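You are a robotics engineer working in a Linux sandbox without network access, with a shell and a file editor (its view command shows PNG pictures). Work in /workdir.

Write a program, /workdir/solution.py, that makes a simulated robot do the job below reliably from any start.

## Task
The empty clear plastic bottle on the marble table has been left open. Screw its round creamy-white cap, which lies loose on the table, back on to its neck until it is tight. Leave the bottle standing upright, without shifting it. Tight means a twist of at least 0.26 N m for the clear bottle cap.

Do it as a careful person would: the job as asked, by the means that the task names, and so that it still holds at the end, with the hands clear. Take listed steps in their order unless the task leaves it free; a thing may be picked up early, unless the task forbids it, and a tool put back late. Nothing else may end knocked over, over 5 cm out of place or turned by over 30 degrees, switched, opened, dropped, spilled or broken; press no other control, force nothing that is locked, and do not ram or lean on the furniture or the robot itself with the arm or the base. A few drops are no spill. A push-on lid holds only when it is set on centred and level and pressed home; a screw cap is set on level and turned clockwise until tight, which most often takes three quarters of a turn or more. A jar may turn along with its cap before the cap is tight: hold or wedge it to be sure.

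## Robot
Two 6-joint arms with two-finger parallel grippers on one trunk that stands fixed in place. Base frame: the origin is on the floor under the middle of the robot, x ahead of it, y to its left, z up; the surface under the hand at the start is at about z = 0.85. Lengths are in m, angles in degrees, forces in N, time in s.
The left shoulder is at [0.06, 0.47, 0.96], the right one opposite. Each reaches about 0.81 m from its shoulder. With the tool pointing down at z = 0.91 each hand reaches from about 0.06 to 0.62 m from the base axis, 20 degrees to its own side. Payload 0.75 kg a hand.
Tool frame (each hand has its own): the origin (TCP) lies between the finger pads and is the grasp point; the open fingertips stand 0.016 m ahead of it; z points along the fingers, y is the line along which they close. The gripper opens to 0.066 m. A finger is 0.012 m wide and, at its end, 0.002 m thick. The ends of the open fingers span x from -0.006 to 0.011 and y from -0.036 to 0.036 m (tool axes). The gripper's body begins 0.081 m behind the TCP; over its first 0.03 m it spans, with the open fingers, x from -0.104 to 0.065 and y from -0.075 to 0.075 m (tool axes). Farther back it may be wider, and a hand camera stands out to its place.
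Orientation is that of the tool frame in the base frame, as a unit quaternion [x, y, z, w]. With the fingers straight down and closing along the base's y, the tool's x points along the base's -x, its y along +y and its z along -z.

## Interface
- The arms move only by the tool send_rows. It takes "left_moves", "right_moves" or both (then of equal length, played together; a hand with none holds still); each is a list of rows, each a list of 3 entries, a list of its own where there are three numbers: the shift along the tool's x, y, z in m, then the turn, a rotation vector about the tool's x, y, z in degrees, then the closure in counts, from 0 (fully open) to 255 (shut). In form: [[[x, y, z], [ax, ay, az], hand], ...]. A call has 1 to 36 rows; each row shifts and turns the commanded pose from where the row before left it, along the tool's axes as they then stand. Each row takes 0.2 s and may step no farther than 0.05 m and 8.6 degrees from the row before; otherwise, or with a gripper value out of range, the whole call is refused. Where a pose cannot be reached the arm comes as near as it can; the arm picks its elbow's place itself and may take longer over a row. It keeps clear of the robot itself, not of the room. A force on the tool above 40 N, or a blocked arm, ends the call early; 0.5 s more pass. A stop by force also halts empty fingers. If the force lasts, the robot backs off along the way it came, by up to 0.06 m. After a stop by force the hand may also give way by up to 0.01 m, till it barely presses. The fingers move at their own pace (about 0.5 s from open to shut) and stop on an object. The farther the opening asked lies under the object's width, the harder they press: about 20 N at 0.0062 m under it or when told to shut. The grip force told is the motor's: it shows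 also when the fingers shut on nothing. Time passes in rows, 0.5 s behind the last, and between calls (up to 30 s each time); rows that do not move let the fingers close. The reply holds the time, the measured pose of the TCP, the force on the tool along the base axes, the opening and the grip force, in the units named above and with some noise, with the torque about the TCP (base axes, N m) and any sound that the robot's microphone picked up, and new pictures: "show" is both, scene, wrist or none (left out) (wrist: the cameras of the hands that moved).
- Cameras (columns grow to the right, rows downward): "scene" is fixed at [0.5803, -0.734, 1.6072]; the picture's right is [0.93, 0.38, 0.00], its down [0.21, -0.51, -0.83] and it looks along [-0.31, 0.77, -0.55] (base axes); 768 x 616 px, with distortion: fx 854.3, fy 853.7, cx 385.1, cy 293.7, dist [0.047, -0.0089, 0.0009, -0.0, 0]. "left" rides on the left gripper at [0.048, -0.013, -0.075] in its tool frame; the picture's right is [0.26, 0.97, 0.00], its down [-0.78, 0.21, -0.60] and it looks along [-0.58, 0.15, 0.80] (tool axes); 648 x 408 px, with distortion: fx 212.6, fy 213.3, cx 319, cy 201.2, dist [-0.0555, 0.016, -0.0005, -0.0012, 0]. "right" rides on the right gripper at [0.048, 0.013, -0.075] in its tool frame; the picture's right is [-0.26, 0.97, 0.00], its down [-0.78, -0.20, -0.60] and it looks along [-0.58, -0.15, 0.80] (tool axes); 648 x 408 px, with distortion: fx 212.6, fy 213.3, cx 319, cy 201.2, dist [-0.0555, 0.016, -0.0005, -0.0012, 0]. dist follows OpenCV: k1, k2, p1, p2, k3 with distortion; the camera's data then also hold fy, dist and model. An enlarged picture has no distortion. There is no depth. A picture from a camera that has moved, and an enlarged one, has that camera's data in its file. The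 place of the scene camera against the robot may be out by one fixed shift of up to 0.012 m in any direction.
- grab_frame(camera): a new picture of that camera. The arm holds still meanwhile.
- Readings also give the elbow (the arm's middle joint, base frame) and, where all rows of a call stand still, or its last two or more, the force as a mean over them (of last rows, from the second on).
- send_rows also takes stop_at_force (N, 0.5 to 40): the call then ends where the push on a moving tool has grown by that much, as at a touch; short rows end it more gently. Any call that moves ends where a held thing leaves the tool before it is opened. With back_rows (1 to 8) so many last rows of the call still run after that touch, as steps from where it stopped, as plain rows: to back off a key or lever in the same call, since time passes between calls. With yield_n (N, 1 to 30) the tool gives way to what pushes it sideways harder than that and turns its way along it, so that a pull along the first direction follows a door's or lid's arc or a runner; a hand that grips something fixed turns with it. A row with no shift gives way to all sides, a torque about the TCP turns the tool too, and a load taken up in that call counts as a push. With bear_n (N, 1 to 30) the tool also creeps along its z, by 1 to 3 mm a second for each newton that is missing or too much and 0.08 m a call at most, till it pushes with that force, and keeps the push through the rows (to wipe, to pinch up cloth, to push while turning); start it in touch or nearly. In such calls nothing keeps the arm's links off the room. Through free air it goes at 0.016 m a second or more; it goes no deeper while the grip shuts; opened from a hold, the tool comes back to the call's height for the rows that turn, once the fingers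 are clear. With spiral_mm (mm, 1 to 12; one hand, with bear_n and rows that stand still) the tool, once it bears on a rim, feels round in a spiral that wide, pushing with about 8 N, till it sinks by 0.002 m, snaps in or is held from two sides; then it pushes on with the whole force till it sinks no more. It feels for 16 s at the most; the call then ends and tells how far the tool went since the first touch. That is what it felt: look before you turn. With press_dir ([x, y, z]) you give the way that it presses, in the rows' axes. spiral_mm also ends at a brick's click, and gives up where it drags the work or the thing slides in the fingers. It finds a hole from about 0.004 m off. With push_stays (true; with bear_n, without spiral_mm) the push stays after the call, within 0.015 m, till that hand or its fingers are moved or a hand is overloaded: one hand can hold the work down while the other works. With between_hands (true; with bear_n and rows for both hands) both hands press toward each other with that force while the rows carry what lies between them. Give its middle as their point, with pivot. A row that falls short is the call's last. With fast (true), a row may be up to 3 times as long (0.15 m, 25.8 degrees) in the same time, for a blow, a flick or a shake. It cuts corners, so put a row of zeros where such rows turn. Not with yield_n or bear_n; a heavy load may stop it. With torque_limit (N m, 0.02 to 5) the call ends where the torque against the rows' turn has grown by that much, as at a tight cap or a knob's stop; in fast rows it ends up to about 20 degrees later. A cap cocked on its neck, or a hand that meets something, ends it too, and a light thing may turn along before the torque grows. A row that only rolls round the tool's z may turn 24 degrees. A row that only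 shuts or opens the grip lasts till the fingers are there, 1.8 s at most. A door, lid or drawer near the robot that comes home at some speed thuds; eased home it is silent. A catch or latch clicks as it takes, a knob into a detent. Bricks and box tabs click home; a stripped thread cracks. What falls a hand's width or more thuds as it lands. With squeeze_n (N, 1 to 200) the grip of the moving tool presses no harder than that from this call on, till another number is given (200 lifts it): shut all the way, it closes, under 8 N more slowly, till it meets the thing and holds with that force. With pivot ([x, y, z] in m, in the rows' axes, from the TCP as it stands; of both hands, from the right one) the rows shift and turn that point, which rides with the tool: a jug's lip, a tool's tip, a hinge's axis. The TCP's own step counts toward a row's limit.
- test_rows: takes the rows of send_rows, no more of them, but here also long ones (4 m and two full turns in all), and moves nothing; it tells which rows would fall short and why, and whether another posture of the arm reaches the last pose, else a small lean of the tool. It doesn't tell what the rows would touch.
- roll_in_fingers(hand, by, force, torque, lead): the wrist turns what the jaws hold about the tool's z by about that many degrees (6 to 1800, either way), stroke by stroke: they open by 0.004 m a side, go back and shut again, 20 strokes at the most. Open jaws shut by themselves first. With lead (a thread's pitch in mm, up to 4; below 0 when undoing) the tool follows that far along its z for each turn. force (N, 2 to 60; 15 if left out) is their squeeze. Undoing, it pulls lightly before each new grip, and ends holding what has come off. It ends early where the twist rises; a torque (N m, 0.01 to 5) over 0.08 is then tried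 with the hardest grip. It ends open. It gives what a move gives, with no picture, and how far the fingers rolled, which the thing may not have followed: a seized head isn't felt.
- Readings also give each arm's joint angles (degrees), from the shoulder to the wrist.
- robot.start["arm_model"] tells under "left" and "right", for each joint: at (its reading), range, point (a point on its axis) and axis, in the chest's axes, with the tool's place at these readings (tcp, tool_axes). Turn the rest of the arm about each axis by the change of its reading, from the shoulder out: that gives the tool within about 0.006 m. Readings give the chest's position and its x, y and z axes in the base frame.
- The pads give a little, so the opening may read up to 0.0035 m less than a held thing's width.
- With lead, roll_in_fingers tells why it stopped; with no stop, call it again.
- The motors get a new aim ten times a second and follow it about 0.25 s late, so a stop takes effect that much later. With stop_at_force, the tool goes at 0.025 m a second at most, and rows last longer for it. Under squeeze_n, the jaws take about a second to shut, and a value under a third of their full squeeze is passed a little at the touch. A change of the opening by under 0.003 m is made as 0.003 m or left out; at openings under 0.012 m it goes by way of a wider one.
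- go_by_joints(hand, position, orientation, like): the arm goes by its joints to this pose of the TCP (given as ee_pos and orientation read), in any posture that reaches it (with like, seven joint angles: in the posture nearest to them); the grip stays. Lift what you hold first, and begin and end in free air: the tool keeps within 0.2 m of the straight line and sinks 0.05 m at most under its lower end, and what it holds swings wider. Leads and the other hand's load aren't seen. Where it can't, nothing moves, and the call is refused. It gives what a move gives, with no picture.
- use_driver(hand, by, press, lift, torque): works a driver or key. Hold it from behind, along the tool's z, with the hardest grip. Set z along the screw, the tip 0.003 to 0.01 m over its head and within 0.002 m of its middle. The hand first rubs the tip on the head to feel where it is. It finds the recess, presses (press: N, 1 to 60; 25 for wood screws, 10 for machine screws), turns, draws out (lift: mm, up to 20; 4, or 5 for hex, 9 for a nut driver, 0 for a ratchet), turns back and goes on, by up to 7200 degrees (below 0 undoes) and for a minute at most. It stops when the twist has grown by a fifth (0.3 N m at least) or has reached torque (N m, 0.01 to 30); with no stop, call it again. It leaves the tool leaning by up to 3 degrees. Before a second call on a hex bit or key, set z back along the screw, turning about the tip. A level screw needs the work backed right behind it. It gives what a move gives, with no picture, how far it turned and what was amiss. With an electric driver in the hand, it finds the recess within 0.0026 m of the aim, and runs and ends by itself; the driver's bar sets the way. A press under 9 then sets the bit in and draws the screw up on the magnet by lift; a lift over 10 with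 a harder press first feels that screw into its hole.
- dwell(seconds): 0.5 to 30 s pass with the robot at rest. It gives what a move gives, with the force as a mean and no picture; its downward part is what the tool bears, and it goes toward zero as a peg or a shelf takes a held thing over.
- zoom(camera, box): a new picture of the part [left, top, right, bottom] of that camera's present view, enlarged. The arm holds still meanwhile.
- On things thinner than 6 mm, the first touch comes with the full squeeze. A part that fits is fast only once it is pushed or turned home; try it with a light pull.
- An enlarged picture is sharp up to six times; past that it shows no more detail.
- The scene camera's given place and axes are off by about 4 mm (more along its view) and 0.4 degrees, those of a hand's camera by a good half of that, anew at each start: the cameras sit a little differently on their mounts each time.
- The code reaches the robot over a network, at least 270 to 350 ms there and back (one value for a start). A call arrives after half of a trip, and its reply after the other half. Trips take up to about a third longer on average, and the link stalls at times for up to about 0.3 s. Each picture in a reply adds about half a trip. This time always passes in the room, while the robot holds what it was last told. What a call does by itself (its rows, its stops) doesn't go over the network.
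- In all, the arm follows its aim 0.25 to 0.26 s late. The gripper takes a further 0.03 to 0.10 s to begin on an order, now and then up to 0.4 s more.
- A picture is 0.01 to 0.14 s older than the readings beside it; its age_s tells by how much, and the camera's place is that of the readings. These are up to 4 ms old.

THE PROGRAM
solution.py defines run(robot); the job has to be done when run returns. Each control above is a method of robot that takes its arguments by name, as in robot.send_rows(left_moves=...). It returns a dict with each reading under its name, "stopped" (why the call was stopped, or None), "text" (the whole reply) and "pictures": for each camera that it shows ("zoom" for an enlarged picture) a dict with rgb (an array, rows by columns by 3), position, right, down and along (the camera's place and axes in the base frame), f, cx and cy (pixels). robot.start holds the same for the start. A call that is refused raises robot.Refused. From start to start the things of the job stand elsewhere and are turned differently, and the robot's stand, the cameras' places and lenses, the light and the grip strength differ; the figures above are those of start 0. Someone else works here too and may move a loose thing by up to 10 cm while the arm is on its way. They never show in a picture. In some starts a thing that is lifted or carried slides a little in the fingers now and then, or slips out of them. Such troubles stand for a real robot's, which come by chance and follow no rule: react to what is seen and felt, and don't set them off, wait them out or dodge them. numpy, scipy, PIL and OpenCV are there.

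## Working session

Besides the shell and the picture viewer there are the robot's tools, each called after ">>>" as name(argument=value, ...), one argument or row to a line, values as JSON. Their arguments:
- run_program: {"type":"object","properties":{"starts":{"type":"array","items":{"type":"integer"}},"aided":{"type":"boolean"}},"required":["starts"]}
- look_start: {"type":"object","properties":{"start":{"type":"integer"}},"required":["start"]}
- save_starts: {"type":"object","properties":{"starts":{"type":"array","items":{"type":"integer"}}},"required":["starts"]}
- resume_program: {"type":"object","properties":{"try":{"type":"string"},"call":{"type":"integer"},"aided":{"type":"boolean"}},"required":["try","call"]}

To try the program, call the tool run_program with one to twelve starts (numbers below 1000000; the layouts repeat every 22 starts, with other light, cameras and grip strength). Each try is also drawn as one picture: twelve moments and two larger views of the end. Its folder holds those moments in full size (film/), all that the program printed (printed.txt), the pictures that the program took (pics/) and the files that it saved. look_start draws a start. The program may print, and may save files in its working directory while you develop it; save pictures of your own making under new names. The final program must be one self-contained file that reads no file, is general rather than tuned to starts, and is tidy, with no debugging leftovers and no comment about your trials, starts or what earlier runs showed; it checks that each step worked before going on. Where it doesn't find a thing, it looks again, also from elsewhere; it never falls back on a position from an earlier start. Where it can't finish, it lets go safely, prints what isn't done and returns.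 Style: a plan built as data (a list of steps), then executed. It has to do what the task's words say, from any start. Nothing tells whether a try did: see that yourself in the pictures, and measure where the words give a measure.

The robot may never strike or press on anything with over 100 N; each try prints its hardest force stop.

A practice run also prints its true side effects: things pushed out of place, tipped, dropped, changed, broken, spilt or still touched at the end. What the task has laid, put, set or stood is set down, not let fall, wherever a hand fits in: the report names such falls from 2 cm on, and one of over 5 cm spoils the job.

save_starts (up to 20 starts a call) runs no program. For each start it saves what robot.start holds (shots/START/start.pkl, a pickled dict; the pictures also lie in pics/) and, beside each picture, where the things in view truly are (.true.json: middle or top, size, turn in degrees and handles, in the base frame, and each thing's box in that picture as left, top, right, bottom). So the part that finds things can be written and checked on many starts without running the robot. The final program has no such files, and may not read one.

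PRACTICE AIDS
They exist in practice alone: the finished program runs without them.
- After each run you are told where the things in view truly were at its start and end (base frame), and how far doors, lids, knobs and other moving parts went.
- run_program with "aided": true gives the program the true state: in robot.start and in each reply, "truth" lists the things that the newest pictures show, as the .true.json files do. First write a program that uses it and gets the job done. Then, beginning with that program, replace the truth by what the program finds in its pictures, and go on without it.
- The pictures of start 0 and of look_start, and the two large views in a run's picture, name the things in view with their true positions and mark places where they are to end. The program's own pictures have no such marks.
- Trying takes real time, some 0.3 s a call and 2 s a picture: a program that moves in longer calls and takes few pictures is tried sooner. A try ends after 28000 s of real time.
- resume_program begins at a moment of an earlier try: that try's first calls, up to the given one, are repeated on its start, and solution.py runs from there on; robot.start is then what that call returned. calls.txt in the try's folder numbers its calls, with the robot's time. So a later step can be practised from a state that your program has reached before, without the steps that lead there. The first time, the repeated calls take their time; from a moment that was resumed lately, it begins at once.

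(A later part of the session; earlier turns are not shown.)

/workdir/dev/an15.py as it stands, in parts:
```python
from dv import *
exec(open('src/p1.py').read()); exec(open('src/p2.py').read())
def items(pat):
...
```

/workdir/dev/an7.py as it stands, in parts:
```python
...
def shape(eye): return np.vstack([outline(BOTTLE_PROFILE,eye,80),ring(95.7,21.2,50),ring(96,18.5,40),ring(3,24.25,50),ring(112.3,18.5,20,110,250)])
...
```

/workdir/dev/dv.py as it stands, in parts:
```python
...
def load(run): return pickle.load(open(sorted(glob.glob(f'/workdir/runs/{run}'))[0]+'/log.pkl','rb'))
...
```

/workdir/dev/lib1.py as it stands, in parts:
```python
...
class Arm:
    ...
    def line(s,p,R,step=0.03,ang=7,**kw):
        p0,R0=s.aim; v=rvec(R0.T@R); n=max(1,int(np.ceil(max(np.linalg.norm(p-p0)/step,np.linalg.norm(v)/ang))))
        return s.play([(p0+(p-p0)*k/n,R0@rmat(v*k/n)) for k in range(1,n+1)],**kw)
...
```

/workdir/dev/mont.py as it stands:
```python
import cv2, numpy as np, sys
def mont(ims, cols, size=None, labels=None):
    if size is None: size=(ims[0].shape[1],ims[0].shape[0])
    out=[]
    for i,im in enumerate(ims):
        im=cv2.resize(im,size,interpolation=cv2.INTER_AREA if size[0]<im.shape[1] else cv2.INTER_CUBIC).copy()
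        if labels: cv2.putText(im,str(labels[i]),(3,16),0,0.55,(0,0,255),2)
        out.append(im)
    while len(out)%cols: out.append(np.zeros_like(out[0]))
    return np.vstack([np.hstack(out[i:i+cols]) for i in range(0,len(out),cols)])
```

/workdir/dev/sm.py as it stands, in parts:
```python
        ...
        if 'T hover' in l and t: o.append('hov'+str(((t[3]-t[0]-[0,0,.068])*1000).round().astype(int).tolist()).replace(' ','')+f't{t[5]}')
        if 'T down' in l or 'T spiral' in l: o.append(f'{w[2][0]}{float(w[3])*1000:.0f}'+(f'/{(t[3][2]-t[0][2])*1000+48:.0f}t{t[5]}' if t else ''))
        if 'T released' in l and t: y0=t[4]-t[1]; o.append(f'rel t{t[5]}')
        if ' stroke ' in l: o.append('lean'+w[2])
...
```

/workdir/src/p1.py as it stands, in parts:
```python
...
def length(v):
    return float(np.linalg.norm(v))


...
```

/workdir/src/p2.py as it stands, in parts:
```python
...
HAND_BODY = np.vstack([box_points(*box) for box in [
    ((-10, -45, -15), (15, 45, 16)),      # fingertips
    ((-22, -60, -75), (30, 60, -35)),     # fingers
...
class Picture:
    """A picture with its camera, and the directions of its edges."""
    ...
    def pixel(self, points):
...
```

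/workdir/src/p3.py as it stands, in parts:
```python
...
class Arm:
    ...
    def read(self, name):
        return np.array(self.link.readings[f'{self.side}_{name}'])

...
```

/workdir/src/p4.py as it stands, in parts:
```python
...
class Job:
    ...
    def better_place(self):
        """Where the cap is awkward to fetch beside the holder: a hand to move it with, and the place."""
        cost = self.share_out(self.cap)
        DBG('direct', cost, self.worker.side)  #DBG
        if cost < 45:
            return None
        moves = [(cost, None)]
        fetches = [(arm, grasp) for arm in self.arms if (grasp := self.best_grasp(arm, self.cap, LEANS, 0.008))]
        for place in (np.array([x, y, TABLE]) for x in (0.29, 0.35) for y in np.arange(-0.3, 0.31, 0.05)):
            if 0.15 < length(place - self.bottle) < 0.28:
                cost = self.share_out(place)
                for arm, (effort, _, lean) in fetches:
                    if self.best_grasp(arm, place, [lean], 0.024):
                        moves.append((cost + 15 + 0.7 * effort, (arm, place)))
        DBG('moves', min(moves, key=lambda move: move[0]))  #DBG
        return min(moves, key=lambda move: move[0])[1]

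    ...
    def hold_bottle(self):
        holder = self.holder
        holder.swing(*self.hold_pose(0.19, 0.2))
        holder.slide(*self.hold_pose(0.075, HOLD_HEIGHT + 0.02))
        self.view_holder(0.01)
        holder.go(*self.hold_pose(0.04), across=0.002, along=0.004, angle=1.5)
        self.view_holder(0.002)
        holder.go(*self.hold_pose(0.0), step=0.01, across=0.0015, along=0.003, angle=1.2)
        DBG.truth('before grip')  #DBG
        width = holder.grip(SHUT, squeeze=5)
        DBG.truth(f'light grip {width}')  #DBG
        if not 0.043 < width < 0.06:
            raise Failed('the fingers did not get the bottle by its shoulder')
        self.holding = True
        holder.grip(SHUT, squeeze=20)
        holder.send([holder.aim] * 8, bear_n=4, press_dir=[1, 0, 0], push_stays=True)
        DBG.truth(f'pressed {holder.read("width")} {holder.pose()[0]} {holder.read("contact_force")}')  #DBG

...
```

```bash
cd /workdir; cat > dev/an17.py <<'E'
from dv import *
import json
for f in 'p1 p2'.split(): exec(open(f'src/{f}.py').read())
ims=[];lab=[];seen=set()
for d in sorted(glob.glob('shots/*'),key=lambda d:int(d.split('/')[1])):
    n=int(d.split('/')[1]); T=json.load(open(d+'/pics/000_scene.true.json')); T=T if isinstance(T,list) else T.get('things',T)
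    print(n,[(o['name'],o['centre'][:2]) for o in T if o['centre'][0]<0.53 and 'clear' not in o['name']],end=';')
    if n in (3,5,10,16,18,21):
        s=pickle.load(open(d+'/start.pkl','rb')); data=s['pictures']['scene']; p=Picture(data,np.array(data['position']),np.array([data['right'],data['down'],data['along']]))
        im=np.ascontiguousarray(data['rgb'][...,::-1])
        for x in (0.29,0.35):
            for y in np.arange(-.3,.31,.05): cv2.circle(im,tuple(int(v) for v in p.pixel([x,y,.85])),3,(0,0,255),-1)
        ims.append(cv2.resize(im,None,fx=.75,fy=.75)); lab.append(str(n))
cv2.imwrite('view/a.png',mont(ims,3,None,lab))
E
python dev/an17.py; sed -i 's/^        holder.swing(\*self.hold_pose(0.19, 0.2))/        self.travel(holder, *self.hold_pose(0.19, 0.2))/' src/p4.py; dev/mk x1
```

```text
0 [];1 [];2 [];3 [];4 [];5 [];6 [];7 [];8 [];9 [];10 [];11 [];12 [];13 [];14 [];15 [];16 [];17 [];18 [];19 [];20 [];21 [];22 [];23 [];24 [];25 [];26 [];27 [];28 [];29 [];30 [];31 [];32 [];33 [];34 [];35 [];36 [];37 [];38 [];39 [];1255 solution.py
```

View /workdir/view/a.png

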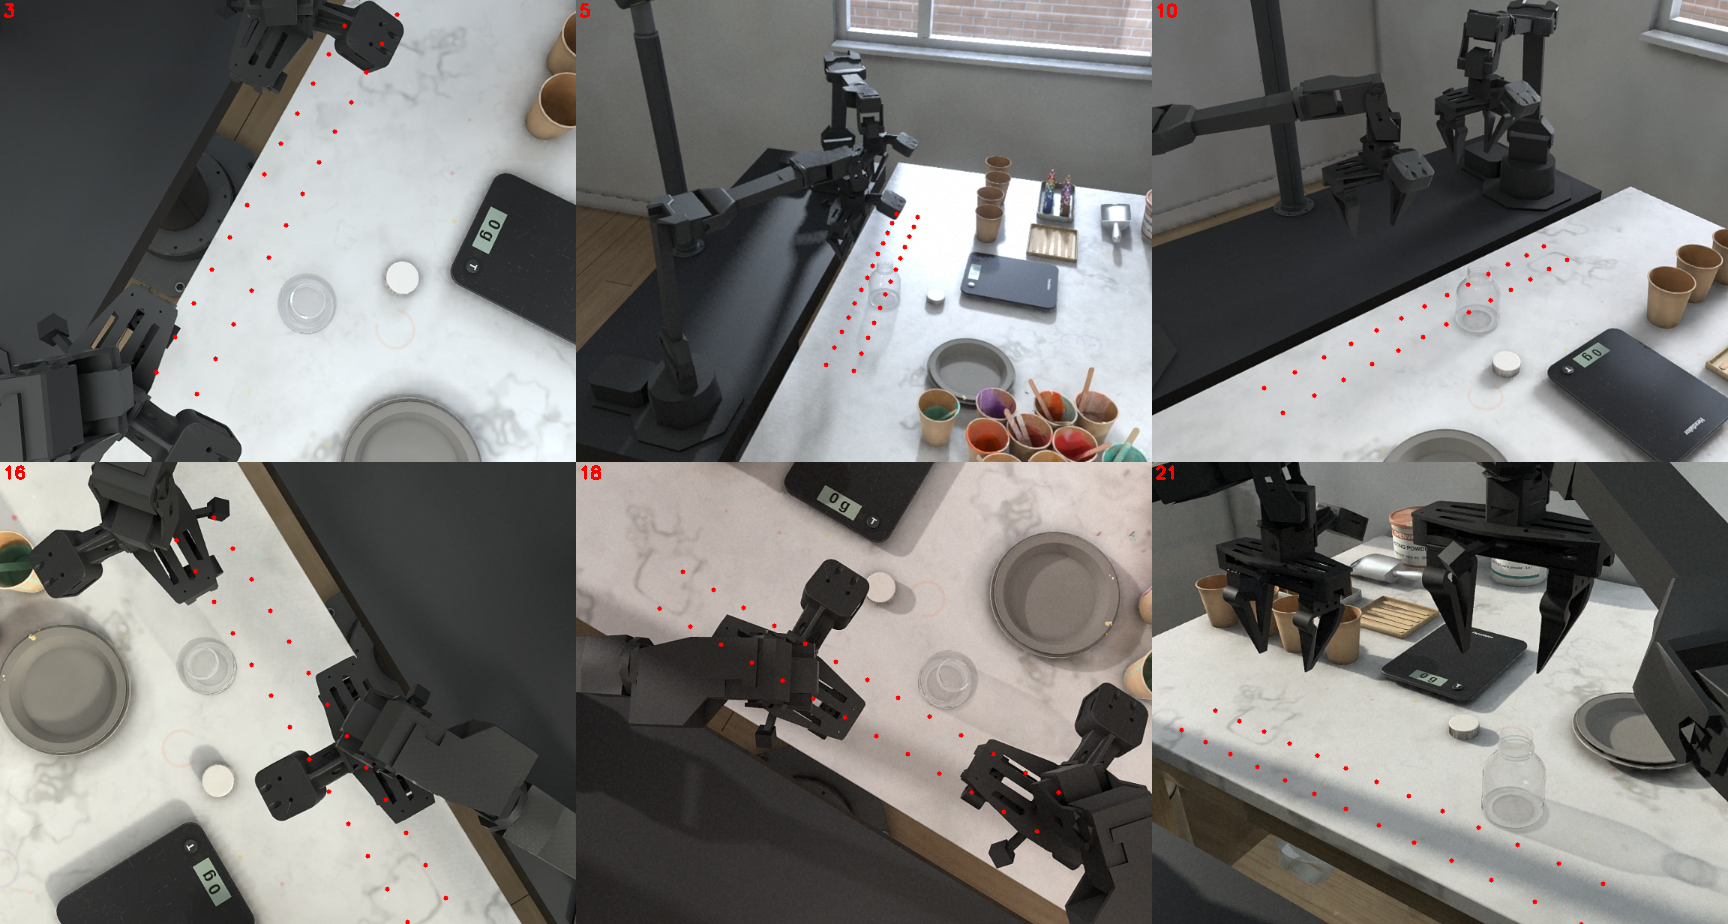

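```bash
cd /workdir; cat > dev/an18.py <<'E'
from dv import *
import itertools
for f in 'p1 p2'.split(): exec(open(f'src/{f}.py').read())
B=eval(sys.argv[1]); ims=[];lab=[]
for n,side in ((16,'left'),(16,'right'),(18,'left'),(21,'left'),(21,'right'),(10,'right')):
    s=pickle.load(open(f'shots/{n}/start.pkl','rb')); data=s['pictures']['scene']; p=Picture(data,np.array(data['position']),np.array([data['right'],data['down'],data['along']]))
    t=np.array(s[side+'_ee_pos']); R=Rotation.from_quat(s[side+'_orientation']).as_matrix(); k=4
    im=cv2.resize((255*(data['rgb'][...,::-1]/255.)**0.6).astype(np.uint8),None,fx=k,fy=k,interpolation=cv2.INTER_CUBIC); U=[]
    for j,(lo,hi) in enumerate(B):
        C=np.array(list(itertools.product(*zip(lo,hi))))/1000.
        if side=='left': C=C*[1,-1,1]
        u=(p.pixel(t+C@R.T)+.5)*k; U.append(u)
        for a in range(8):
            for b in (1,2,4):
                if not a&b: cv2.line(im,tuple(u[a].astype(int).tolist()),tuple(u[a|b].astype(int).tolist()),[(0,0,255),(0,255,0),(255,0,0),(0,255,255),(255,0,255),(255,255,0),(0,128,255)][j%7],1,cv2.LINE_AA)
    U=np.vstack(U); lo=np.maximum(U.min(0)-40,0).astype(int); hi=(U.max(0)+40).astype(int); im=im[lo[1]:hi[1],lo[0]:hi[0]]; f=600/max(im.shape[:2]); im=cv2.resize(im,None,fx=f,fy=f,interpolation=cv2.INTER_AREA)
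    c=np.zeros((601,601,3),np.uint8); c[:im.shape[0],:im.shape[1]]=im; ims.append(c); lab.append(f'{n} {side}')
cv2.imwrite('view/a.png',mont(ims,3,None,lab))
E
python dev/an18.py "[((-10,-45,-15),(15,45,16)),((-22,-60,-75),(30,60,-15)),((-22,-75,-105),(22,75,-78)),((-38,-38,-135),(38,38,-78)),((40,2,-95),(66,24,-70)),((-112,-25,-135),(-38,25,-81))]"
```

```text
(no output)
```

View /workdir/view/a.png

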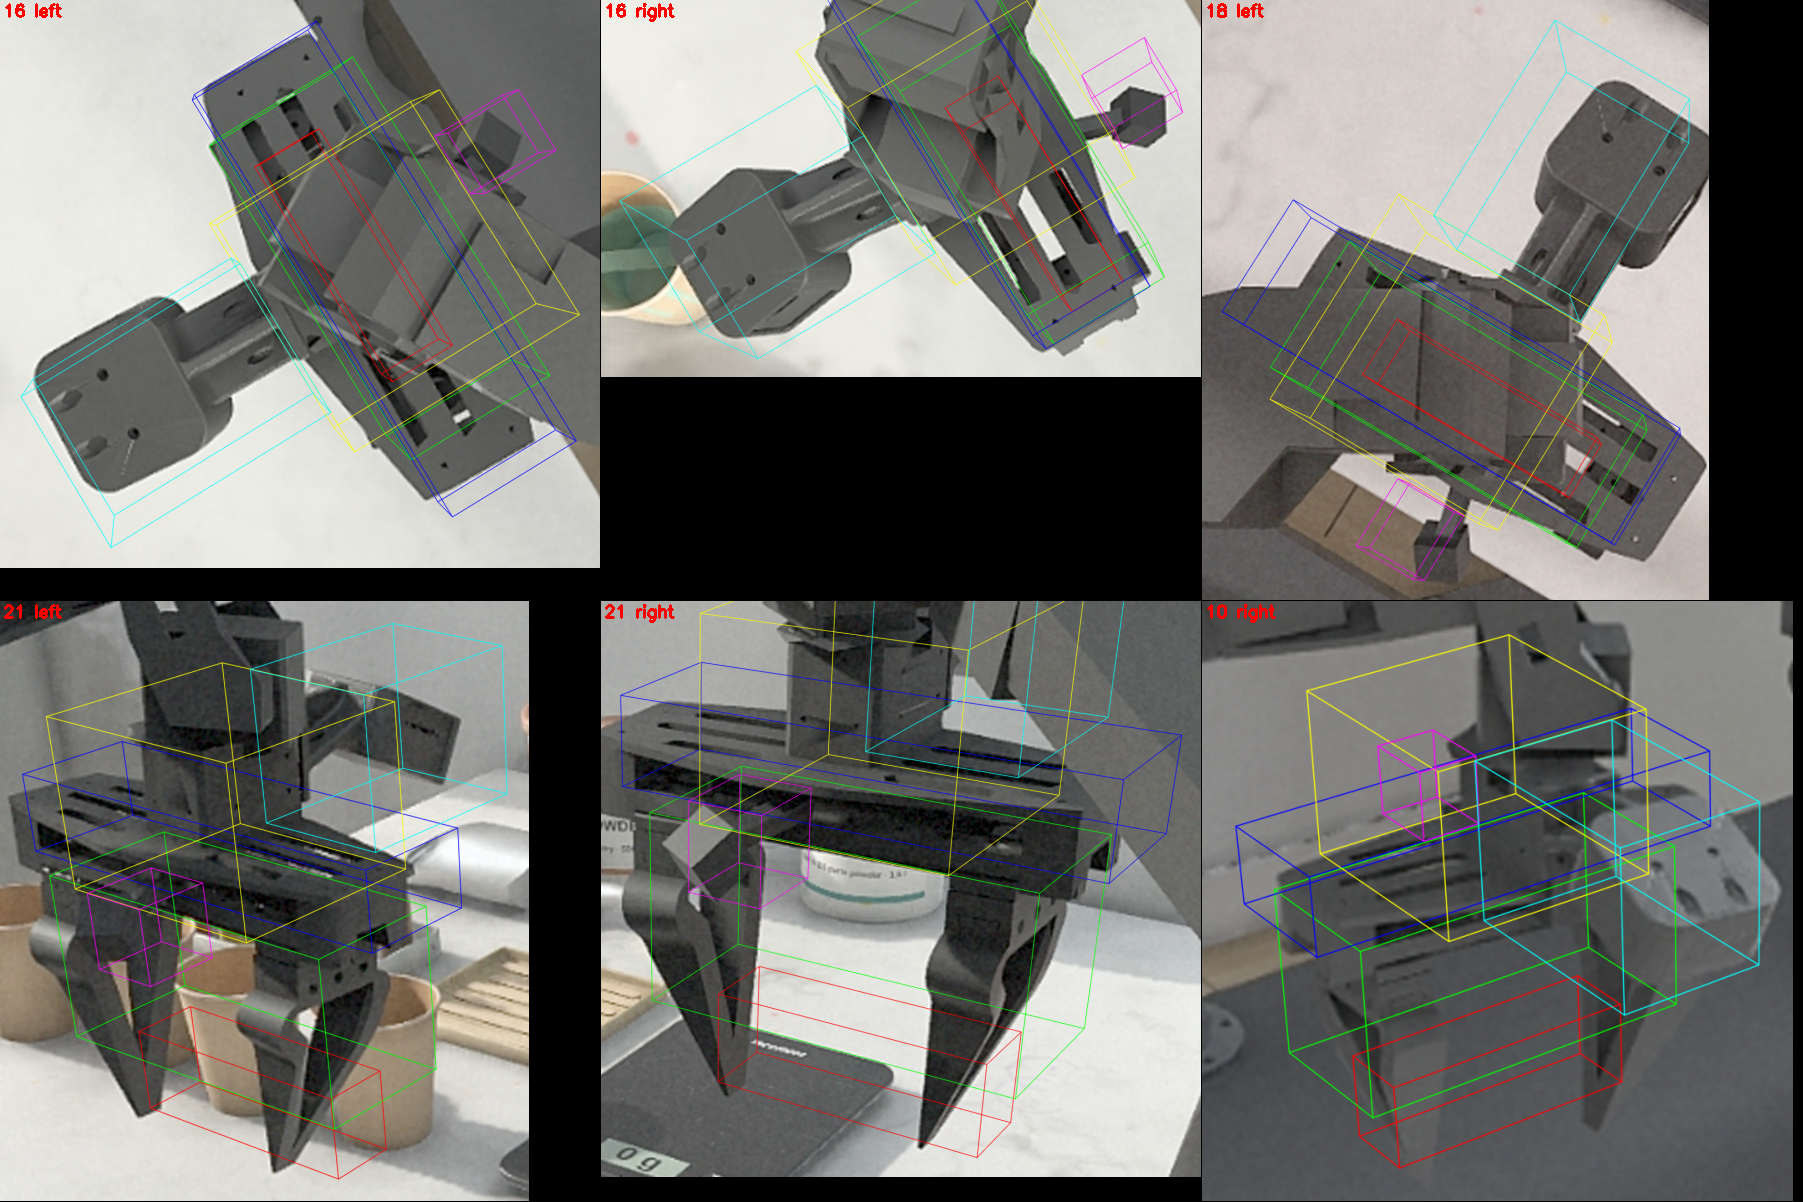

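```bash
cd /workdir; python - <<'E'
s=open('src/p2.py').read()
i=s.index("    ((-10, -45, -15)"); j=s.index("]])",i)
s=s[:i]+'''    ((-8, -42, -15), (15, 42, 16)),       # fingertips
    ((-20, -58, -78), (25, 58, -28)),     # fingers
    ((-22, -75, -104), (22, 75, -78)),    # rail
    ((-32, -33, -230), (32, 33, -78)),    # motor and wrist
    ((32, -22, -95), (66, 22, -70)),      # camera
    ((-108, -24, -135), (-32, 24, -81)),  # mount on the other side
'''+s[j:]
open('src/p2.py','w').write(s)
s=open('src/p4.py').read()
s=s.replace("for x in (0.29, 0.35)","for x in (0.33, 0.38)").replace("if 0.15 < length(place - self.bottle) < 0.28","if 0.13 < length(place - self.bottle) < 0.24")
open('src/p4.py','w').write(s)
s=open('dev/sm.py').read()
s=s.replace("""        if ' grasp ' in l: o.append('g'+','.join(re.findall(r'-?\\d+\\.?\\d*',l.split('grasp')[1].replace('float64',''))[i][:5] for i in (0,2)))
""","""        if ' grasp ' in l: o.append('g'+','.join(re.findall(r'-?\\d+',l.split('grasp')[1].replace('. ',' ').replace('.]',']'))[:1]+re.findall(r'(\\d+)\\. ?\\]',l)))
        if 'T set down' in l: o.append('SETDOWN')
        if ' travel ' in l and w[3]!='0': o.append('^'+w[3])
        if 'T miss' in l and t: m=np.array(l.split('miss [')[1].split(']')[0].split(),float); o.append(f'({np.hypot(*m[:2]):.1f},{m[2]:.0f})'); piv=l.split('piv')[1].split()[0]
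        if l.endswith('] down'): o.append('v')
        if l.endswith('] spiral'): o.append('@')
        if 'left the tool' in l: o.append('!!LEFT'+w[0])
""").replace("o.append(f'rel t{t[5]}')","o.append(f'rel t{t[5]} p{piv}')").replace("        if 'T down' in l or","        if 0 and 'T down' in l or 0 and")
open('dev/sm.py','w').write(s)
E
python dev/mc.py 0; dev/mk x1
```

```text
0 [0.27  0.092] [0.47 0.06] ('direct', np.float64(3.0), 'left', 0) 0.0
1 [ 0.268 -0.018] [ 0.47 -0.04] ('direct', np.float64(6.0), 'right', 0) 0.0
2 [ 0.288 -0.084] [0.47 0.06] ('direct', np.float64(27.0), 'right', 0) 0.0
3 [ 0.425 -0.131] [ 0.52 -0.04] ('staged', np.float64(inf), 'right', array([31., 43., 15.]), array([ 0.33, -0.3 ]), 0, 'right', 0) 2.4
4 [0.365 0.073] [0.47 0.06] ('direct', np.float64(39.0), 'left', 0) 0.8
5 [ 0.354 -0.072] [ 0.47 -0.04] ('direct', np.float64(39.0), 'right', 0) 0.5
6 [0.372 0.06 ] [0.52 0.01] ('direct', np.float64(24.0), 'left', 0) 0.2
7 [ 0.313 -0.14 ] [ 0.52 -0.04] ('direct', np.float64(15.0), 'right', 0) 0.0
8 [ 0.251 -0.014] [0.47 0.01] ('direct', np.float64(12.0), 'left', 0) 0.0
9 [ 0.281 -0.053] [0.47 0.06] ('direct', np.float64(27.0), 'right', 0) 0.0
10 [0.357 0.051] [0.47 0.01] ('staged', np.float64(48.0), 'left', array([ 15., -58.,  12.]), array([0.33, 0.2 ]), 3, 'left', 0) 1.2
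11 [ 0.354 -0.112] [ 0.47 -0.04] ('direct', np.float64(36.0), 'right', 0) 0.8
12 [0.287 0.007] [0.47 0.06] ('direct', np.float64(3.0), 'left', 0) 0.0
13 [0.336 0.031] [0.52 0.01] ('direct', np.float64(21.0), 'left', 0) 0.0
14 [ 0.326 -0.063] [0.52 0.01] ('direct', np.float64(24.0), 'right', 0) 0.0
15 [ 0.306 -0.032] [0.47 0.01] ('direct', np.float64(15.0), 'right', 0) 0.0
16 [ 0.402 -0.127] [0.47 0.01] ('staged', np.float64(inf), 'right', array([15., 50., 15.]), array([ 0.33, -0.3 ]), 0, 'right', 0) 1.9
17 [ 0.338 -0.158] [ 0.52 -0.04] ('direct', np.float64(15.0), 'right', 0) 0.0
18 [ 0.402 -0.084] [0.47 0.06] ('staged', np.float64(87.0), 'right', array([28., 42., 27.]), array([ 0.33, -0.3 ]), 3, 'right', 0) 1.2
19 [0.302 0.01 ] [0.47 0.01] ('direct', np.float64(12.0), 'left', 0) 0.0
20 [0.395 0.004] [0.47 0.11] ('direct', np.float64(40.0), 'left', 12) 0.0
21 [ 0.412 -0.172] [ 0.52 -0.04] ('staged', np.float64(67.0), 'right', array([15., 43., 15.]), array([ 0.33, -0.3 ]), 0, 'right', 0) 2.8
1255 solution.py
```

>>> run_program(
  starts=[2,3,4,5,16,18],
  aided=true,
)

```text
start 2: the program ran to its end; ended at 223 s after 154 calls; force stops 0; side effects: none; picture: runs/026_start2/film.png
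truly, at the start (base frame, m): clear bottle middle [0.288, -0.084, 0.906], turned -102.0 degrees; clear bottle cap middle [0.47, 0.06, 0.858], turned -90.0 degrees; short stirring stick middle [0.55, -0.319, 0.896], turned -3.0 degrees; mint-stained paper cup middle [0.544, -0.316, 0.892], turned -90.0 degrees; steel plate middle [0.583, -0.153, 0.864], turned -90.0 degrees; steel plate middle [0.583, -0.152, 0.86], turned -90.0 degrees; scale tare button middle [0.544, 0.115, 0.869], slid to -0.0 (shut 0.0, open 0.002); purple-stained paper cup middle [0.643, -0.283, 0.892], turned -90.0 degrees; orange-stained paper cup middle [0.637, -0.356, 0.892], turned -90.0 degrees; marbled stirring stick middle [0.691, -0.324, 0.906], turned 157.0 degrees; cream-stained stirring stick middle [0.659, -0.415, 0.903], turned 179.0 degrees; white-tipped stirring stick middle [0.704, -0.316, 0.896], turned 142.0 degrees; pink-smeared stirring stick middle [0.726, -0.251, 0.913], turned 161.0 degrees; pink-stained paper cup middle [0.703, -0.324, 0.892], turned -90.0 degrees; scale middle [0.63, 0.17, 0.859], turned -90.0 degrees; cream-stained paper cup middle [0.671, -0.42, 0.892], turned -90.0 degrees
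truly, at the end (base frame, m): clear bottle middle [0.292, -0.087, 0.906], turned -102.0 degrees; clear bottle cap middle [0.292, -0.087, 0.957], turned 19.0 degrees; clean paper cup middle [0.55, 0.35, 0.892], turned -80.0 degrees; clean paper cup middle [0.54, 0.445, 0.892], turned -125.0 degrees; short stirring stick middle [0.55, -0.319, 0.896], turned -3.0 degrees; mint-stained paper cup middle [0.544, -0.316, 0.892], turned -90.0 degrees; scale tare button middle [0.544, 0.115, 0.869], slid to -0.0 (shut 0.0, open 0.002)
truly, parts that move: scale tare button slides from 0 (shut) to 2 (open) mm: -0 at the start, -0 to -0 on the way, -0 at the end

start 3: the program ran to its end; ended at 274 s after 179 calls; force stops 0; side effects: none; picture: runs/026_start3/film.png
truly, at the start (base frame, m): clear bottle middle [0.425, -0.131, 0.906], turned 148.0 degrees; clear bottle cap middle [0.52, -0.04, 0.858], turned -90.0 degrees; scale tare button middle [0.594, 0.015, 0.869], slid to -0.0 (shut 0.0, open 0.002); short stirring stick middle [0.6, -0.419, 0.896], turned -3.0 degrees; mint-stained paper cup middle [0.594, -0.416, 0.892], turned -90.0 degrees; clean paper cup middle [0.6, 0.25, 0.892], turned -80.0 degrees; steel plate middle [0.633, -0.253, 0.864], turned -90.0 degrees; steel plate middle [0.633, -0.252, 0.86], turned -90.0 degrees; clean paper cup middle [0.59, 0.345, 0.892], turned -125.0 degrees; scale middle [0.68, 0.07, 0.859], turned -90.0 degrees
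truly, at the end (base frame, m): clear bottle middle [0.429, -0.134, 0.906], turned 148.0 degrees; clear bottle cap middle [0.429, -0.134, 0.957], turned 36.0 degrees; clean paper cup middle [0.59, 0.345, 0.892], turned -125.0 degrees; clean paper cup middle [0.6, 0.25, 0.892], turned -80.0 degrees
truly, parts that move: scale tare button slides from 0 (shut) to 2 (open) mm: -0 at the start, -0 to -0 on the way, -0 at the end

start 4: the program ran to its end; ended at 273 s after 178 calls; force stops 1, the hardest at 40 N; side effects: none; picture: runs/026_start4/film.png
truly, at the start (base frame, m): clear bottle middle [0.365, 0.073, 0.906], turned 77.0 degrees; clear bottle cap middle [0.47, 0.06, 0.858], turned -90.0 degrees; scale tare button middle [0.544, 0.115, 0.869], slid to -0.0 (shut 0.0, open 0.002); steel plate middle [0.583, -0.153, 0.864], turned -90.0 degrees; clean paper cup middle [0.55, 0.35, 0.892], turned -80.0 degrees; steel plate middle [0.583, -0.152, 0.86], turned -90.0 degrees; clean paper cup middle [0.54, 0.445, 0.892], turned -125.0 degrees; mint-stained paper cup middle [0.545, -0.316, 0.892], turned -90.0 degrees; scale middle [0.63, 0.17, 0.859], turned -90.0 degrees
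truly, at the end (base frame, m): clear bottle middle [0.372, 0.075, 0.906], turned 76.0 degrees; clear bottle cap middle [0.372, 0.075, 0.957], turned -13.0 degrees; clean paper cup middle [0.55, 0.35, 0.892], turned -80.0 degrees; mint-stained paper cup middle [0.545, -0.316, 0.892], turned -90.0 degrees; clean paper cup middle [0.54, 0.445, 0.892], turned -125.0 degrees; scale tare button middle [0.544, 0.115, 0.869], slid to -0.0 (shut 0.0, open 0.002); steel plate middle [0.583, -0.153, 0.864], turned -90.0 degrees; steel plate middle [0.583, -0.152, 0.86], turned -90.0 degrees; clean paper cup middle [0.55, 0.54, 0.892], turned -40.0 degrees
truly, parts that move: scale tare button slides from 0 (shut) to 2 (open) mm: -0 at the start, -0 to -0 on the way, -0 at the end
FAILED pick up the cap : the cap is not in the fingers

start 5: the program ran to its end; ended at 225 s after 149 calls; force stops 0; side effects: none; picture: runs/026_start5/film.png
truly, at the start (base frame, m): clear bottle middle [0.354, -0.072, 0.906], turned 2.0 degrees; clear bottle cap middle [0.47, -0.04, 0.858], turned -90.0 degrees; scale tare button middle [0.544, 0.015, 0.869], slid to -0.0 (shut 0.0, open 0.002); steel plate middle [0.583, -0.253, 0.864], turned -90.0 degrees; steel plate middle [0.583, -0.252, 0.86], turned -90.0 degrees; clean paper cup middle [0.55, 0.25, 0.892], turned -80.0 degrees; short stirring stick middle [0.55, -0.419, 0.896], turned -3.0 degrees; mint-stained paper cup middle [0.545, -0.416, 0.892], turned -90.0 degrees; scale middle [0.63, 0.07, 0.859], turned -90.0 degrees; clean paper cup middle [0.54, 0.345, 0.892], turned -125.0 degrees; purple-stained paper cup middle [0.643, -0.383, 0.892], turned -90.0 degrees
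truly, at the end (base frame, m): clear bottle middle [0.356, -0.075, 0.906], turned 7.0 degrees; clear bottle cap middle [0.356, -0.075, 0.957], turned 17.0 degrees; clean paper cup middle [0.54, 0.345, 0.892], turned -125.0 degrees; clean paper cup middle [0.55, 0.25, 0.892], turned -80.0 degrees; clean paper cup middle [0.55, 0.44, 0.892], turned -40.0 degrees; short stirring stick middle [0.55, -0.419, 0.896], turned -3.0 degrees; mint-stained paper cup middle [0.545, -0.416, 0.892], turned -90.0 degrees; steel plate middle [0.583, -0.253, 0.864], turned -90.0 degrees
truly, parts that move: scale tare button slides from 0 (shut) to 2 (open) mm: -0 at the start, -0 to -0 on the way, -0 at the end

start 16: the program ran to its end; ended at 256 s after 180 calls; force stops 0; side effects: none; picture: runs/026_start16/film.png
truly, at the start (base frame, m): clear bottle middle [0.402, -0.127, 0.906], turned 113.0 degrees; clear bottle cap middle [0.47, 0.01, 0.858], turned -90.0 degrees; short stirring stick middle [0.55, -0.369, 0.896], turned -3.0 degrees; mint-stained paper cup middle [0.545, -0.366, 0.892], turned -90.0 degrees; steel plate middle [0.583, -0.203, 0.864], turned -90.0 degrees; steel plate middle [0.583, -0.202, 0.86], turned -90.0 degrees; scale tare button middle [0.544, 0.065, 0.869], slid to -0.0 (shut 0.0, open 0.002); purple-stained paper cup middle [0.643, -0.333, 0.892], turned -90.0 degrees; orange-stained paper cup middle [0.637, -0.406, 0.892], turned -90.0 degrees; marbled stirring stick middle [0.691, -0.374, 0.906], turned 157.0 degrees; scale middle [0.63, 0.12, 0.859], turned -90.0 degrees; pink-smeared stirring stick middle [0.726, -0.3, 0.913], turned 161.0 degrees; cream-stained stirring stick middle [0.659, -0.465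, 0.903], turned 179.0 degrees; pink-stained paper cup middle [0.703, -0.374, 0.892], turned -90.0 degrees; mint-stained stirring stick middle [0.745, -0.328, 0.91], turned -60.0 degrees; cream-stained paper cup middle [0.671, -0.469, 0.892], turned -90.0 degrees
truly, at the end (base frame, m): clear bottle middle [0.407, -0.128, 0.906], turned 113.0 degrees; clear bottle cap middle [0.407, -0.128, 0.957], turned 4.0 degrees; clean paper cup middle [0.55, 0.3, 0.892], turned -80.0 degrees; clean paper cup middle [0.54, 0.395, 0.892], turned -125.0 degrees; short stirring stick middle [0.55, -0.369, 0.896], turned -3.0 degrees; mint-stained paper cup middle [0.545, -0.366, 0.892], turned -90.0 degrees; clean paper cup middle [0.55, 0.49, 0.892], turned -40.0 degrees; scale tare button middle [0.544, 0.065, 0.869], slid to -0.0 (shut 0.0, open 0.002); steel plate middle [0.583, -0.203, 0.864], turned -90.0 degrees
truly, parts that move: scale tare button slides from 0 (shut) to 2 (open) mm: -0 at the start, -0 to -0 on the way, -0 at the end

start 18: the program ran to its end; ended at 216 s after 195 calls; force stops 0; side effects: none; picture: runs/026_start18/film.png
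truly, at the start (base frame, m): clear bottle middle [0.402, -0.084, 0.906], turned 37.0 degrees; clear bottle cap middle [0.47, 0.06, 0.858], turned -90.0 degrees; scale tare button middle [0.544, 0.115, 0.869], slid to -0.0 (shut 0.0, open 0.002); short stirring stick middle [0.55, -0.319, 0.896], turned -3.0 degrees; mint-stained paper cup middle [0.545, -0.316, 0.892], turned -90.0 degrees; steel plate middle [0.583, -0.153, 0.864], turned -90.0 degrees; steel plate middle [0.583, -0.152, 0.86], turned -90.0 degrees; scale middle [0.63, 0.17, 0.859], turned -90.0 degrees; purple-stained paper cup middle [0.643, -0.283, 0.892], turned -90.0 degrees; clean paper cup middle [0.55, 0.35, 0.892], turned -80.0 degrees; orange-stained paper cup middle [0.637, -0.356, 0.892], turned -90.0 degrees
truly, at the end (base frame, m): clear bottle middle [0.402, -0.084, 0.906], turned 37.0 degrees; clear bottle cap middle [0.29, -0.312, 0.858], turned 26.0 degrees; short stirring stick middle [0.55, -0.319, 0.896], turned -3.0 degrees; mint-stained paper cup middle [0.545, -0.316, 0.892], turned -90.0 degrees; clean paper cup middle [0.55, 0.35, 0.892], turned -80.0 degrees; clean paper cup middle [0.54, 0.445, 0.892], turned -125.0 degrees; scale tare button middle [0.544, 0.115, 0.869], slid to -0.0 (shut 0.0, open 0.002); steel plate middle [0.583, -0.153, 0.864], turned -90.0 degrees
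truly, parts that move: scale tare button slides from 0 (shut) to 2 (open) mm: -0 at the start, -0 to -0 on the way, -0 at the end
FAILED move an awkward cap : the right hand was stopped on its way
FAILED find the bottle and the cap : the cap is nowhere to be seen
FAILED find the bottle and the cap : the cap is nowhere to be seen
FAILED find the bottle and the cap : the cap is nowhere to be seen
```

```bash
cd /workdir; python dev/sm.py 026
```

```text
026_start2 F0.29 F0.36 w58 ^0.19 g27,27 (2.1,4) (0.4,4) v (1.0,-4) (0.7,-10) rel t0 p-29 lean0 sh4 turned 262 tw [0.27, 0.38, 0.36] true 262 z0.957 t0 sh5
026_start3 SETDOWN F0.41 F0.44 w55 ^0.19 g0,0 (0.9,6) v (1.5,1) @ (0.5,-6) rel t0 p-5 lean0 sh6 turned 262 tw [0.26, 0.38, 0.48] true 262 z0.957 t0 sh5
026_start4 F0.34 F0.38 w53 g36,3 !!FORCE[66] !! the cap is not in the fingers| g35,3 (2.7,5) (0.5,2) v (2.9,-0) @ (0.6,-10) rel t0 p-7 lean0 sh7 turned 266 tw [0.28, 0.38, 0.42] true 265 z0.957 t0 sh7
026_start5 F0.36 F0.44 w56 ^0.19 g37,9 (1.0,3) v (1.3,-2) @ (0.6,-10) rel t1 p-8 lean0 sh4 turned 266 tw [0.32, 0.38, 0.44] true 264 z0.957 t0 sh4
026_start16 SETDOWN F0.41 F0.48 w57 ^0.19 g0,0 (0.1,5) v (1.1,-4) (0.4,-9) rel t0 p-4 lean0 sh5 turned 262 tw [0.27, 0.35, 0.42] true 261 z0.957 t0 sh5
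026_start18 !!LEFT[41] !! the right hand was stopped on its way| !! the cap is nowhere to be seen| !! the cap is nowhere to be seen| !! the cap is nowhere to be seen|
```

```bash
cd /workdir; dev/lg 026_start4 | sed -n '/== pick up/,/FAILED/p' | cut -c1-220 | head -24; dev/lg 026_start18 | grep -v "KEEP" | sed -n '/== move an/,$p' | cut -c1-220 | head -75
```

```text
[49] == pick up the cap 72.7
[49] grasp [ 36.6 -35.3 3. ] -45
[49] travel left 0 [0.049 0.044 0.044]
[53] fit cap left 0.75 [0.4694 0.0575 0.8492] [0.2 0.7] [-0.6 -2.4 -0.8]
[56] fit cap left 0.72 [0.4694 0.0573 0.8488] [-1.4 1.1] [-0.8 -2.5 -1.2]
[57] settle left [-1.9 1.4 2.5] [-0.1 -0.1 -0.1] [-1.1 -2.7 1.6 -0. -0.7 -1. ]
[58] settle left [3.8 0.6 7.1] [ 0.1 0.9 -0.1] [-1.2 -2.1 2.6 0.3 -1.2 -1. ]
[59] settle left [1.8 0.5 2.4] [-0. 0.7 -0.1] [-1.3 -2.1 2.3 0.4 -0.5 -1. ]
[60] settle left [0.1 0.4 2.6] [-0.2 0.2 -0.1] [-1.3 -1.8 2.3 0.2 -0.5 -0.9]
[61] settle left [0.1 0.4 2.5] [-0.3 -0. -0.1] [-1.3 -1.3 2.5 -0. -0.8 -0.8]
[62] settle left [0.4 0.4 2.2] [0.1 0.1 0.1] [-1.3 -1.3 2.5 0.1 -1. -1. ]
[63] settle left [0.5 0.3 2.1] [0.1 0.1 0.1] [-1.3 -1.3 2.9 0.2 -1.3 -1.2]
[64] settle left [0.4 0.4 2.3] [0.1 0.6 0.1] [-1.4 1.1 2.2 0.3 -0.5 -1.4]
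[65] T before pick tle[0.37, 0.075, 0.906] y77.0 t0 cap[0.47, 0.06, 0.858] y-90.0 t0
[66] # send_rows stopped in row 1 (left hand): the force on the tool passed its limit at 40 N (the readings are from after the stop); the commanded pose is now the measured one []
[66] T picked 0.0503 0.0 tle[0.371, 0.075, 0.906] y77.0 t0 cap[0.471, 0.062, 0.858] y-88.0 t0
[66] FAILED the cap is not in the fingers
[72] == pick up the cap 102.7
[72] grasp [ 35.4 -35. 3. ] -45
[72] travel left 0 [0.055 0.046 0.046]
[76] fit cap left 0.73 [0.4712 0.06 0.8488] [-1. 1.] [ 0.1 -2.9 -1.2]
[79] fit cap left 0.72 [0.4715 0.0599 0.8486] [-1.5 2.5] [ 0.3 -2.8 -1.5]
[80] settle left [3.1 0.3 8.1] [-0.2 0.7 0.1] [ 0.1 -1.9 0.2 0.1 -0.2 0.1]
[81] settle left [ 1.2 -0.2 2.9] [-0.2 0.6 0.2] [ 0.2 0.5 -0.2 -0. 0.3 0.1]
[10] == move an awkward cap 4.8
[10] direct 91.0 left
[10] moves (32.675, (<<run_path>.Arm object at 0x7f0fefd04550>, array([ 0.33, -0.3 , 0.85])))
[10] travel right 0 [0.263 0.082 0.082]
[13] fit bottle view 0.6 [ 0.4225 -0.0973 0.8496] [-4.9 5.1] [15.8 -8.3 -0.8]
[13] travel right 0 [0.074 0.042 0.042]
[16] fit bottle view 0.59 [ 0.4065 -0.0784 0.8516] [-0.5 -0. ] [4. 5.5 1.6]
[17] travel right 0 [0.065 0.051 0.076]
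[20] search cap right [0.4681 0.0493 0.85 ] [0.59, 0.37, 0.25, 0.22, 0.22]
[21] fit cap right 0.75 [0.4697 0.0691 0.852 ] [-1.5 -0.4] [-0.5 9. 2. ]
[21] travel right 0 [0.081 0.051 0.051]
[25] fit cap right 0.62 [0.4648 0.0723 0.8542] [ 0. -1.8] [-5.2 12. 4.2]
[28] fit cap right 0.57 [0.4652 0.073 0.8545] [-0. -0.3] [-4.8 12.9 4.5]
[29] settle right [-3.1 3.6 -1. ] [-0.2 -0.1 -0.2] [ 2.2 0.9 -4.6 -0.2 3.2 1.3]
[30] settle right [ 1.5 -2.1 2.2] [0.1 0.9 0.1] [ 2.1 0.9 -3.4 -0.7 2.6 1.7]
[31] settle right [-2.9 -1.2 -5. ] [ 0. -0.1 0.4] [ 2.1 0.3 -3.3 -0.6 2.9 1.9]
[32] settle right [-1.7 -1. -3. ] [-0. -0.4 -0.3] [ 2. 0. -2.5 -0.6 2.4 1.6]
[33] settle right [-5. -0.8 -4.2] [ 0. -0.5 0.2] [ 1.9 -0.4 -3.4 -0.6 2.8 1.6]
[34] settle right [-0. -0.4 0.3] [-0.2 -0.1 0.2] [ 1.8 -0.4 -3. -0.6 2.4 1.6]
[34] T before pick tle[0.402, -0.084, 0.906] y37.0 t0 cap[0.47, 0.06, 0.858] y-90.0 t0
[35] T picked 0.0421 27.2 tle[0.402, -0.084, 0.906] y37.0 t0 cap[0.469, 0.061, 0.858] y-91.0 t0
[36] T lifted tle[0.402, -0.084, 0.906] y37.0 t0 cap[0.458, 0.051, 0.88] y-91.0 t0
[38] fit cap right 0.6 [0.4547 0.0637 0.8753] [-1.8 -0.1] [-3.5 12.7 3.3]
[38] carried [0.0033 0.0009 0.0152] [-28.5076 0.8748]
[39] T up tle[0.402, -0.084, 0.906] y37.0 t0 cap[0.391, 0.008, 1.006] y-90.0 t0
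[39] travel right 0 [0.055 0.055 0.261]
[41] # send_rows stopped in row 4 (right hand): the held thing left the tool; the commanded pose is now the measured one ['heard: thud']
[41] FAILED the right hand was stopped on its way
[41] T tle[0.402, -0.084, 0.906] y37.0 t0 cap[0.29, -0.312, 0.858] y26.0 t180
[41] == clear the view 51.2
[43] travel right 0 [0.244 0.244 0.271]
[44] travel left 0 [0.364 0.356 0.356]
[45] == find the bottle and the cap 58.3
[47] search bottle scene [ 0.4051 -0.0785 0.85 ] [0.57, 0.57, 0.54, 0.29, 0.16]
[48] fit bottle scene 0.66 [ 0.4003 -0.0941 0.851 ] [-0.1 0. ] [ -1.9 -10.1 1. ]
[51] search cap scene [ 0.33 -0.3 0.85] [0.34, 0.25, 0.24, 0.2, 0.18]
[52] fit cap scene 0.21 [ 0.2396 -0.3616 0.8376] [-0.5 0.3] [-50.5 -49.6 -12.4]
[54] search cap scene [ 0.3 -0.24 0.85] [0.33, 0.27, 0.26, 0.25, 0.25]
[56] search cap scene [ 0.52 -0.24 0.85] [0.3, 0.26, 0.22, 0.22, 0.21]
[58] search cap scene [0.36 0. 0.85] [0.35, 0.29, 0.28, 0.27, 0.25]
[59] fit cap scene 0.3 [ 0.3988 -0.0931 0.8605] [-0.4 -0.1] [108.7 218.9 10.5]
[61] search cap scene [0.56 0. 0.85] [0.24, 0.22, 0.22, 0.22, 0.19]
[63] search cap scene [0.3 0.24 0.85] [0.21, 0.19, 0.19, 0.18, 0.18]
[65] search cap scene [0.52 0.24 0.85] [0.23, 0.23, 0.22, 0.21, 0.2]
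[65] travel right 0 [0.248 0.248 0.308]
[68] search cap right [ 0.33 -0.3 0.85] [0.3, 0.28, 0.28, 0.25, 0.25]
[68] travel right 0 [0.319 0.259 0.259]
[69] travel right 0 [0.25 0.25 0.292]
[72] search cap right [ 0.3 -0.24 0.85] [0.28, 0.26, 0.25, 0.24, 0.24]
[72] travel right 0 [0.296 0.259 0.259]
[73] travel right 0 [0.256 0.198 0.199]
[76] search cap right [ 0.52 -0.24 0.85] [0.31, 0.3, 0.3, 0.29, 0.28]
[76] travel right 0 [0.218 0.213 0.259]
[77] travel left 0 [0.364 0.19 0.19 ]
[80] search cap left [0.36 0. 0.85] [0.26, 0.25, 0.23, 0.22, 0.22]
[80] travel left 0 [0.189 0.189 0.366]
[81] travel left 0 [0.369 0.194 0.194]
[84] search cap left [0.56 0. 0.85] [0.31, 0.29, 0.27, 0.24, 0.24]
[84] travel left 0 [0.192 0.192 0.366]
[85] travel left 0 [0.367 0.367 0.407]
[88] search cap left [0.3 0.24 0.85] [0.28, 0.27, 0.27, 0.24, 0.22]
[88] travel left 0 [0.409 0.366 0.366]
[89] travel left 0 [0.365 0.352 0.357]
[92] search cap left [0.52 0.24 0.85] [0.41, 0.41, 0.4, 0.37, 0.37]
[93] fit cap left 0.35 [0.5859 0.207 0.8182] [-17.6 -2.1] [293.4 518.7 -32.2]
[94] fit cap left 0.33 [0.593 0.2055 0.8012] [-10. -5.1] [301.6 516.8 -48.9]
[94] travel left 0 [0.357 0.352 0.366]
[95] FAILED the cap is nowhere to be seen
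[95] T tle[0.402, -0.084, 0.906] y37.0 t0 cap[0.29, -0.312, 0.858] y26.0 t180
[95] == clear the view 109.6
[95] travel right 0 [0.249 0.249 0.259]
[96] travel left 0 [0.369 0.366 0.366]
[97] == find the bottle and the cap 112.3
[99] search bottle scene [ 0.4004 -0.0942 0.85 ] [0.57, 0.57, 0.57, 0.28, 0.28]
[100] fit bottle scene 0.65 [ 0.4003 -0.0941 0.8509] [-0.1 0.1] [ -1.8 -10.1 0.9]
```

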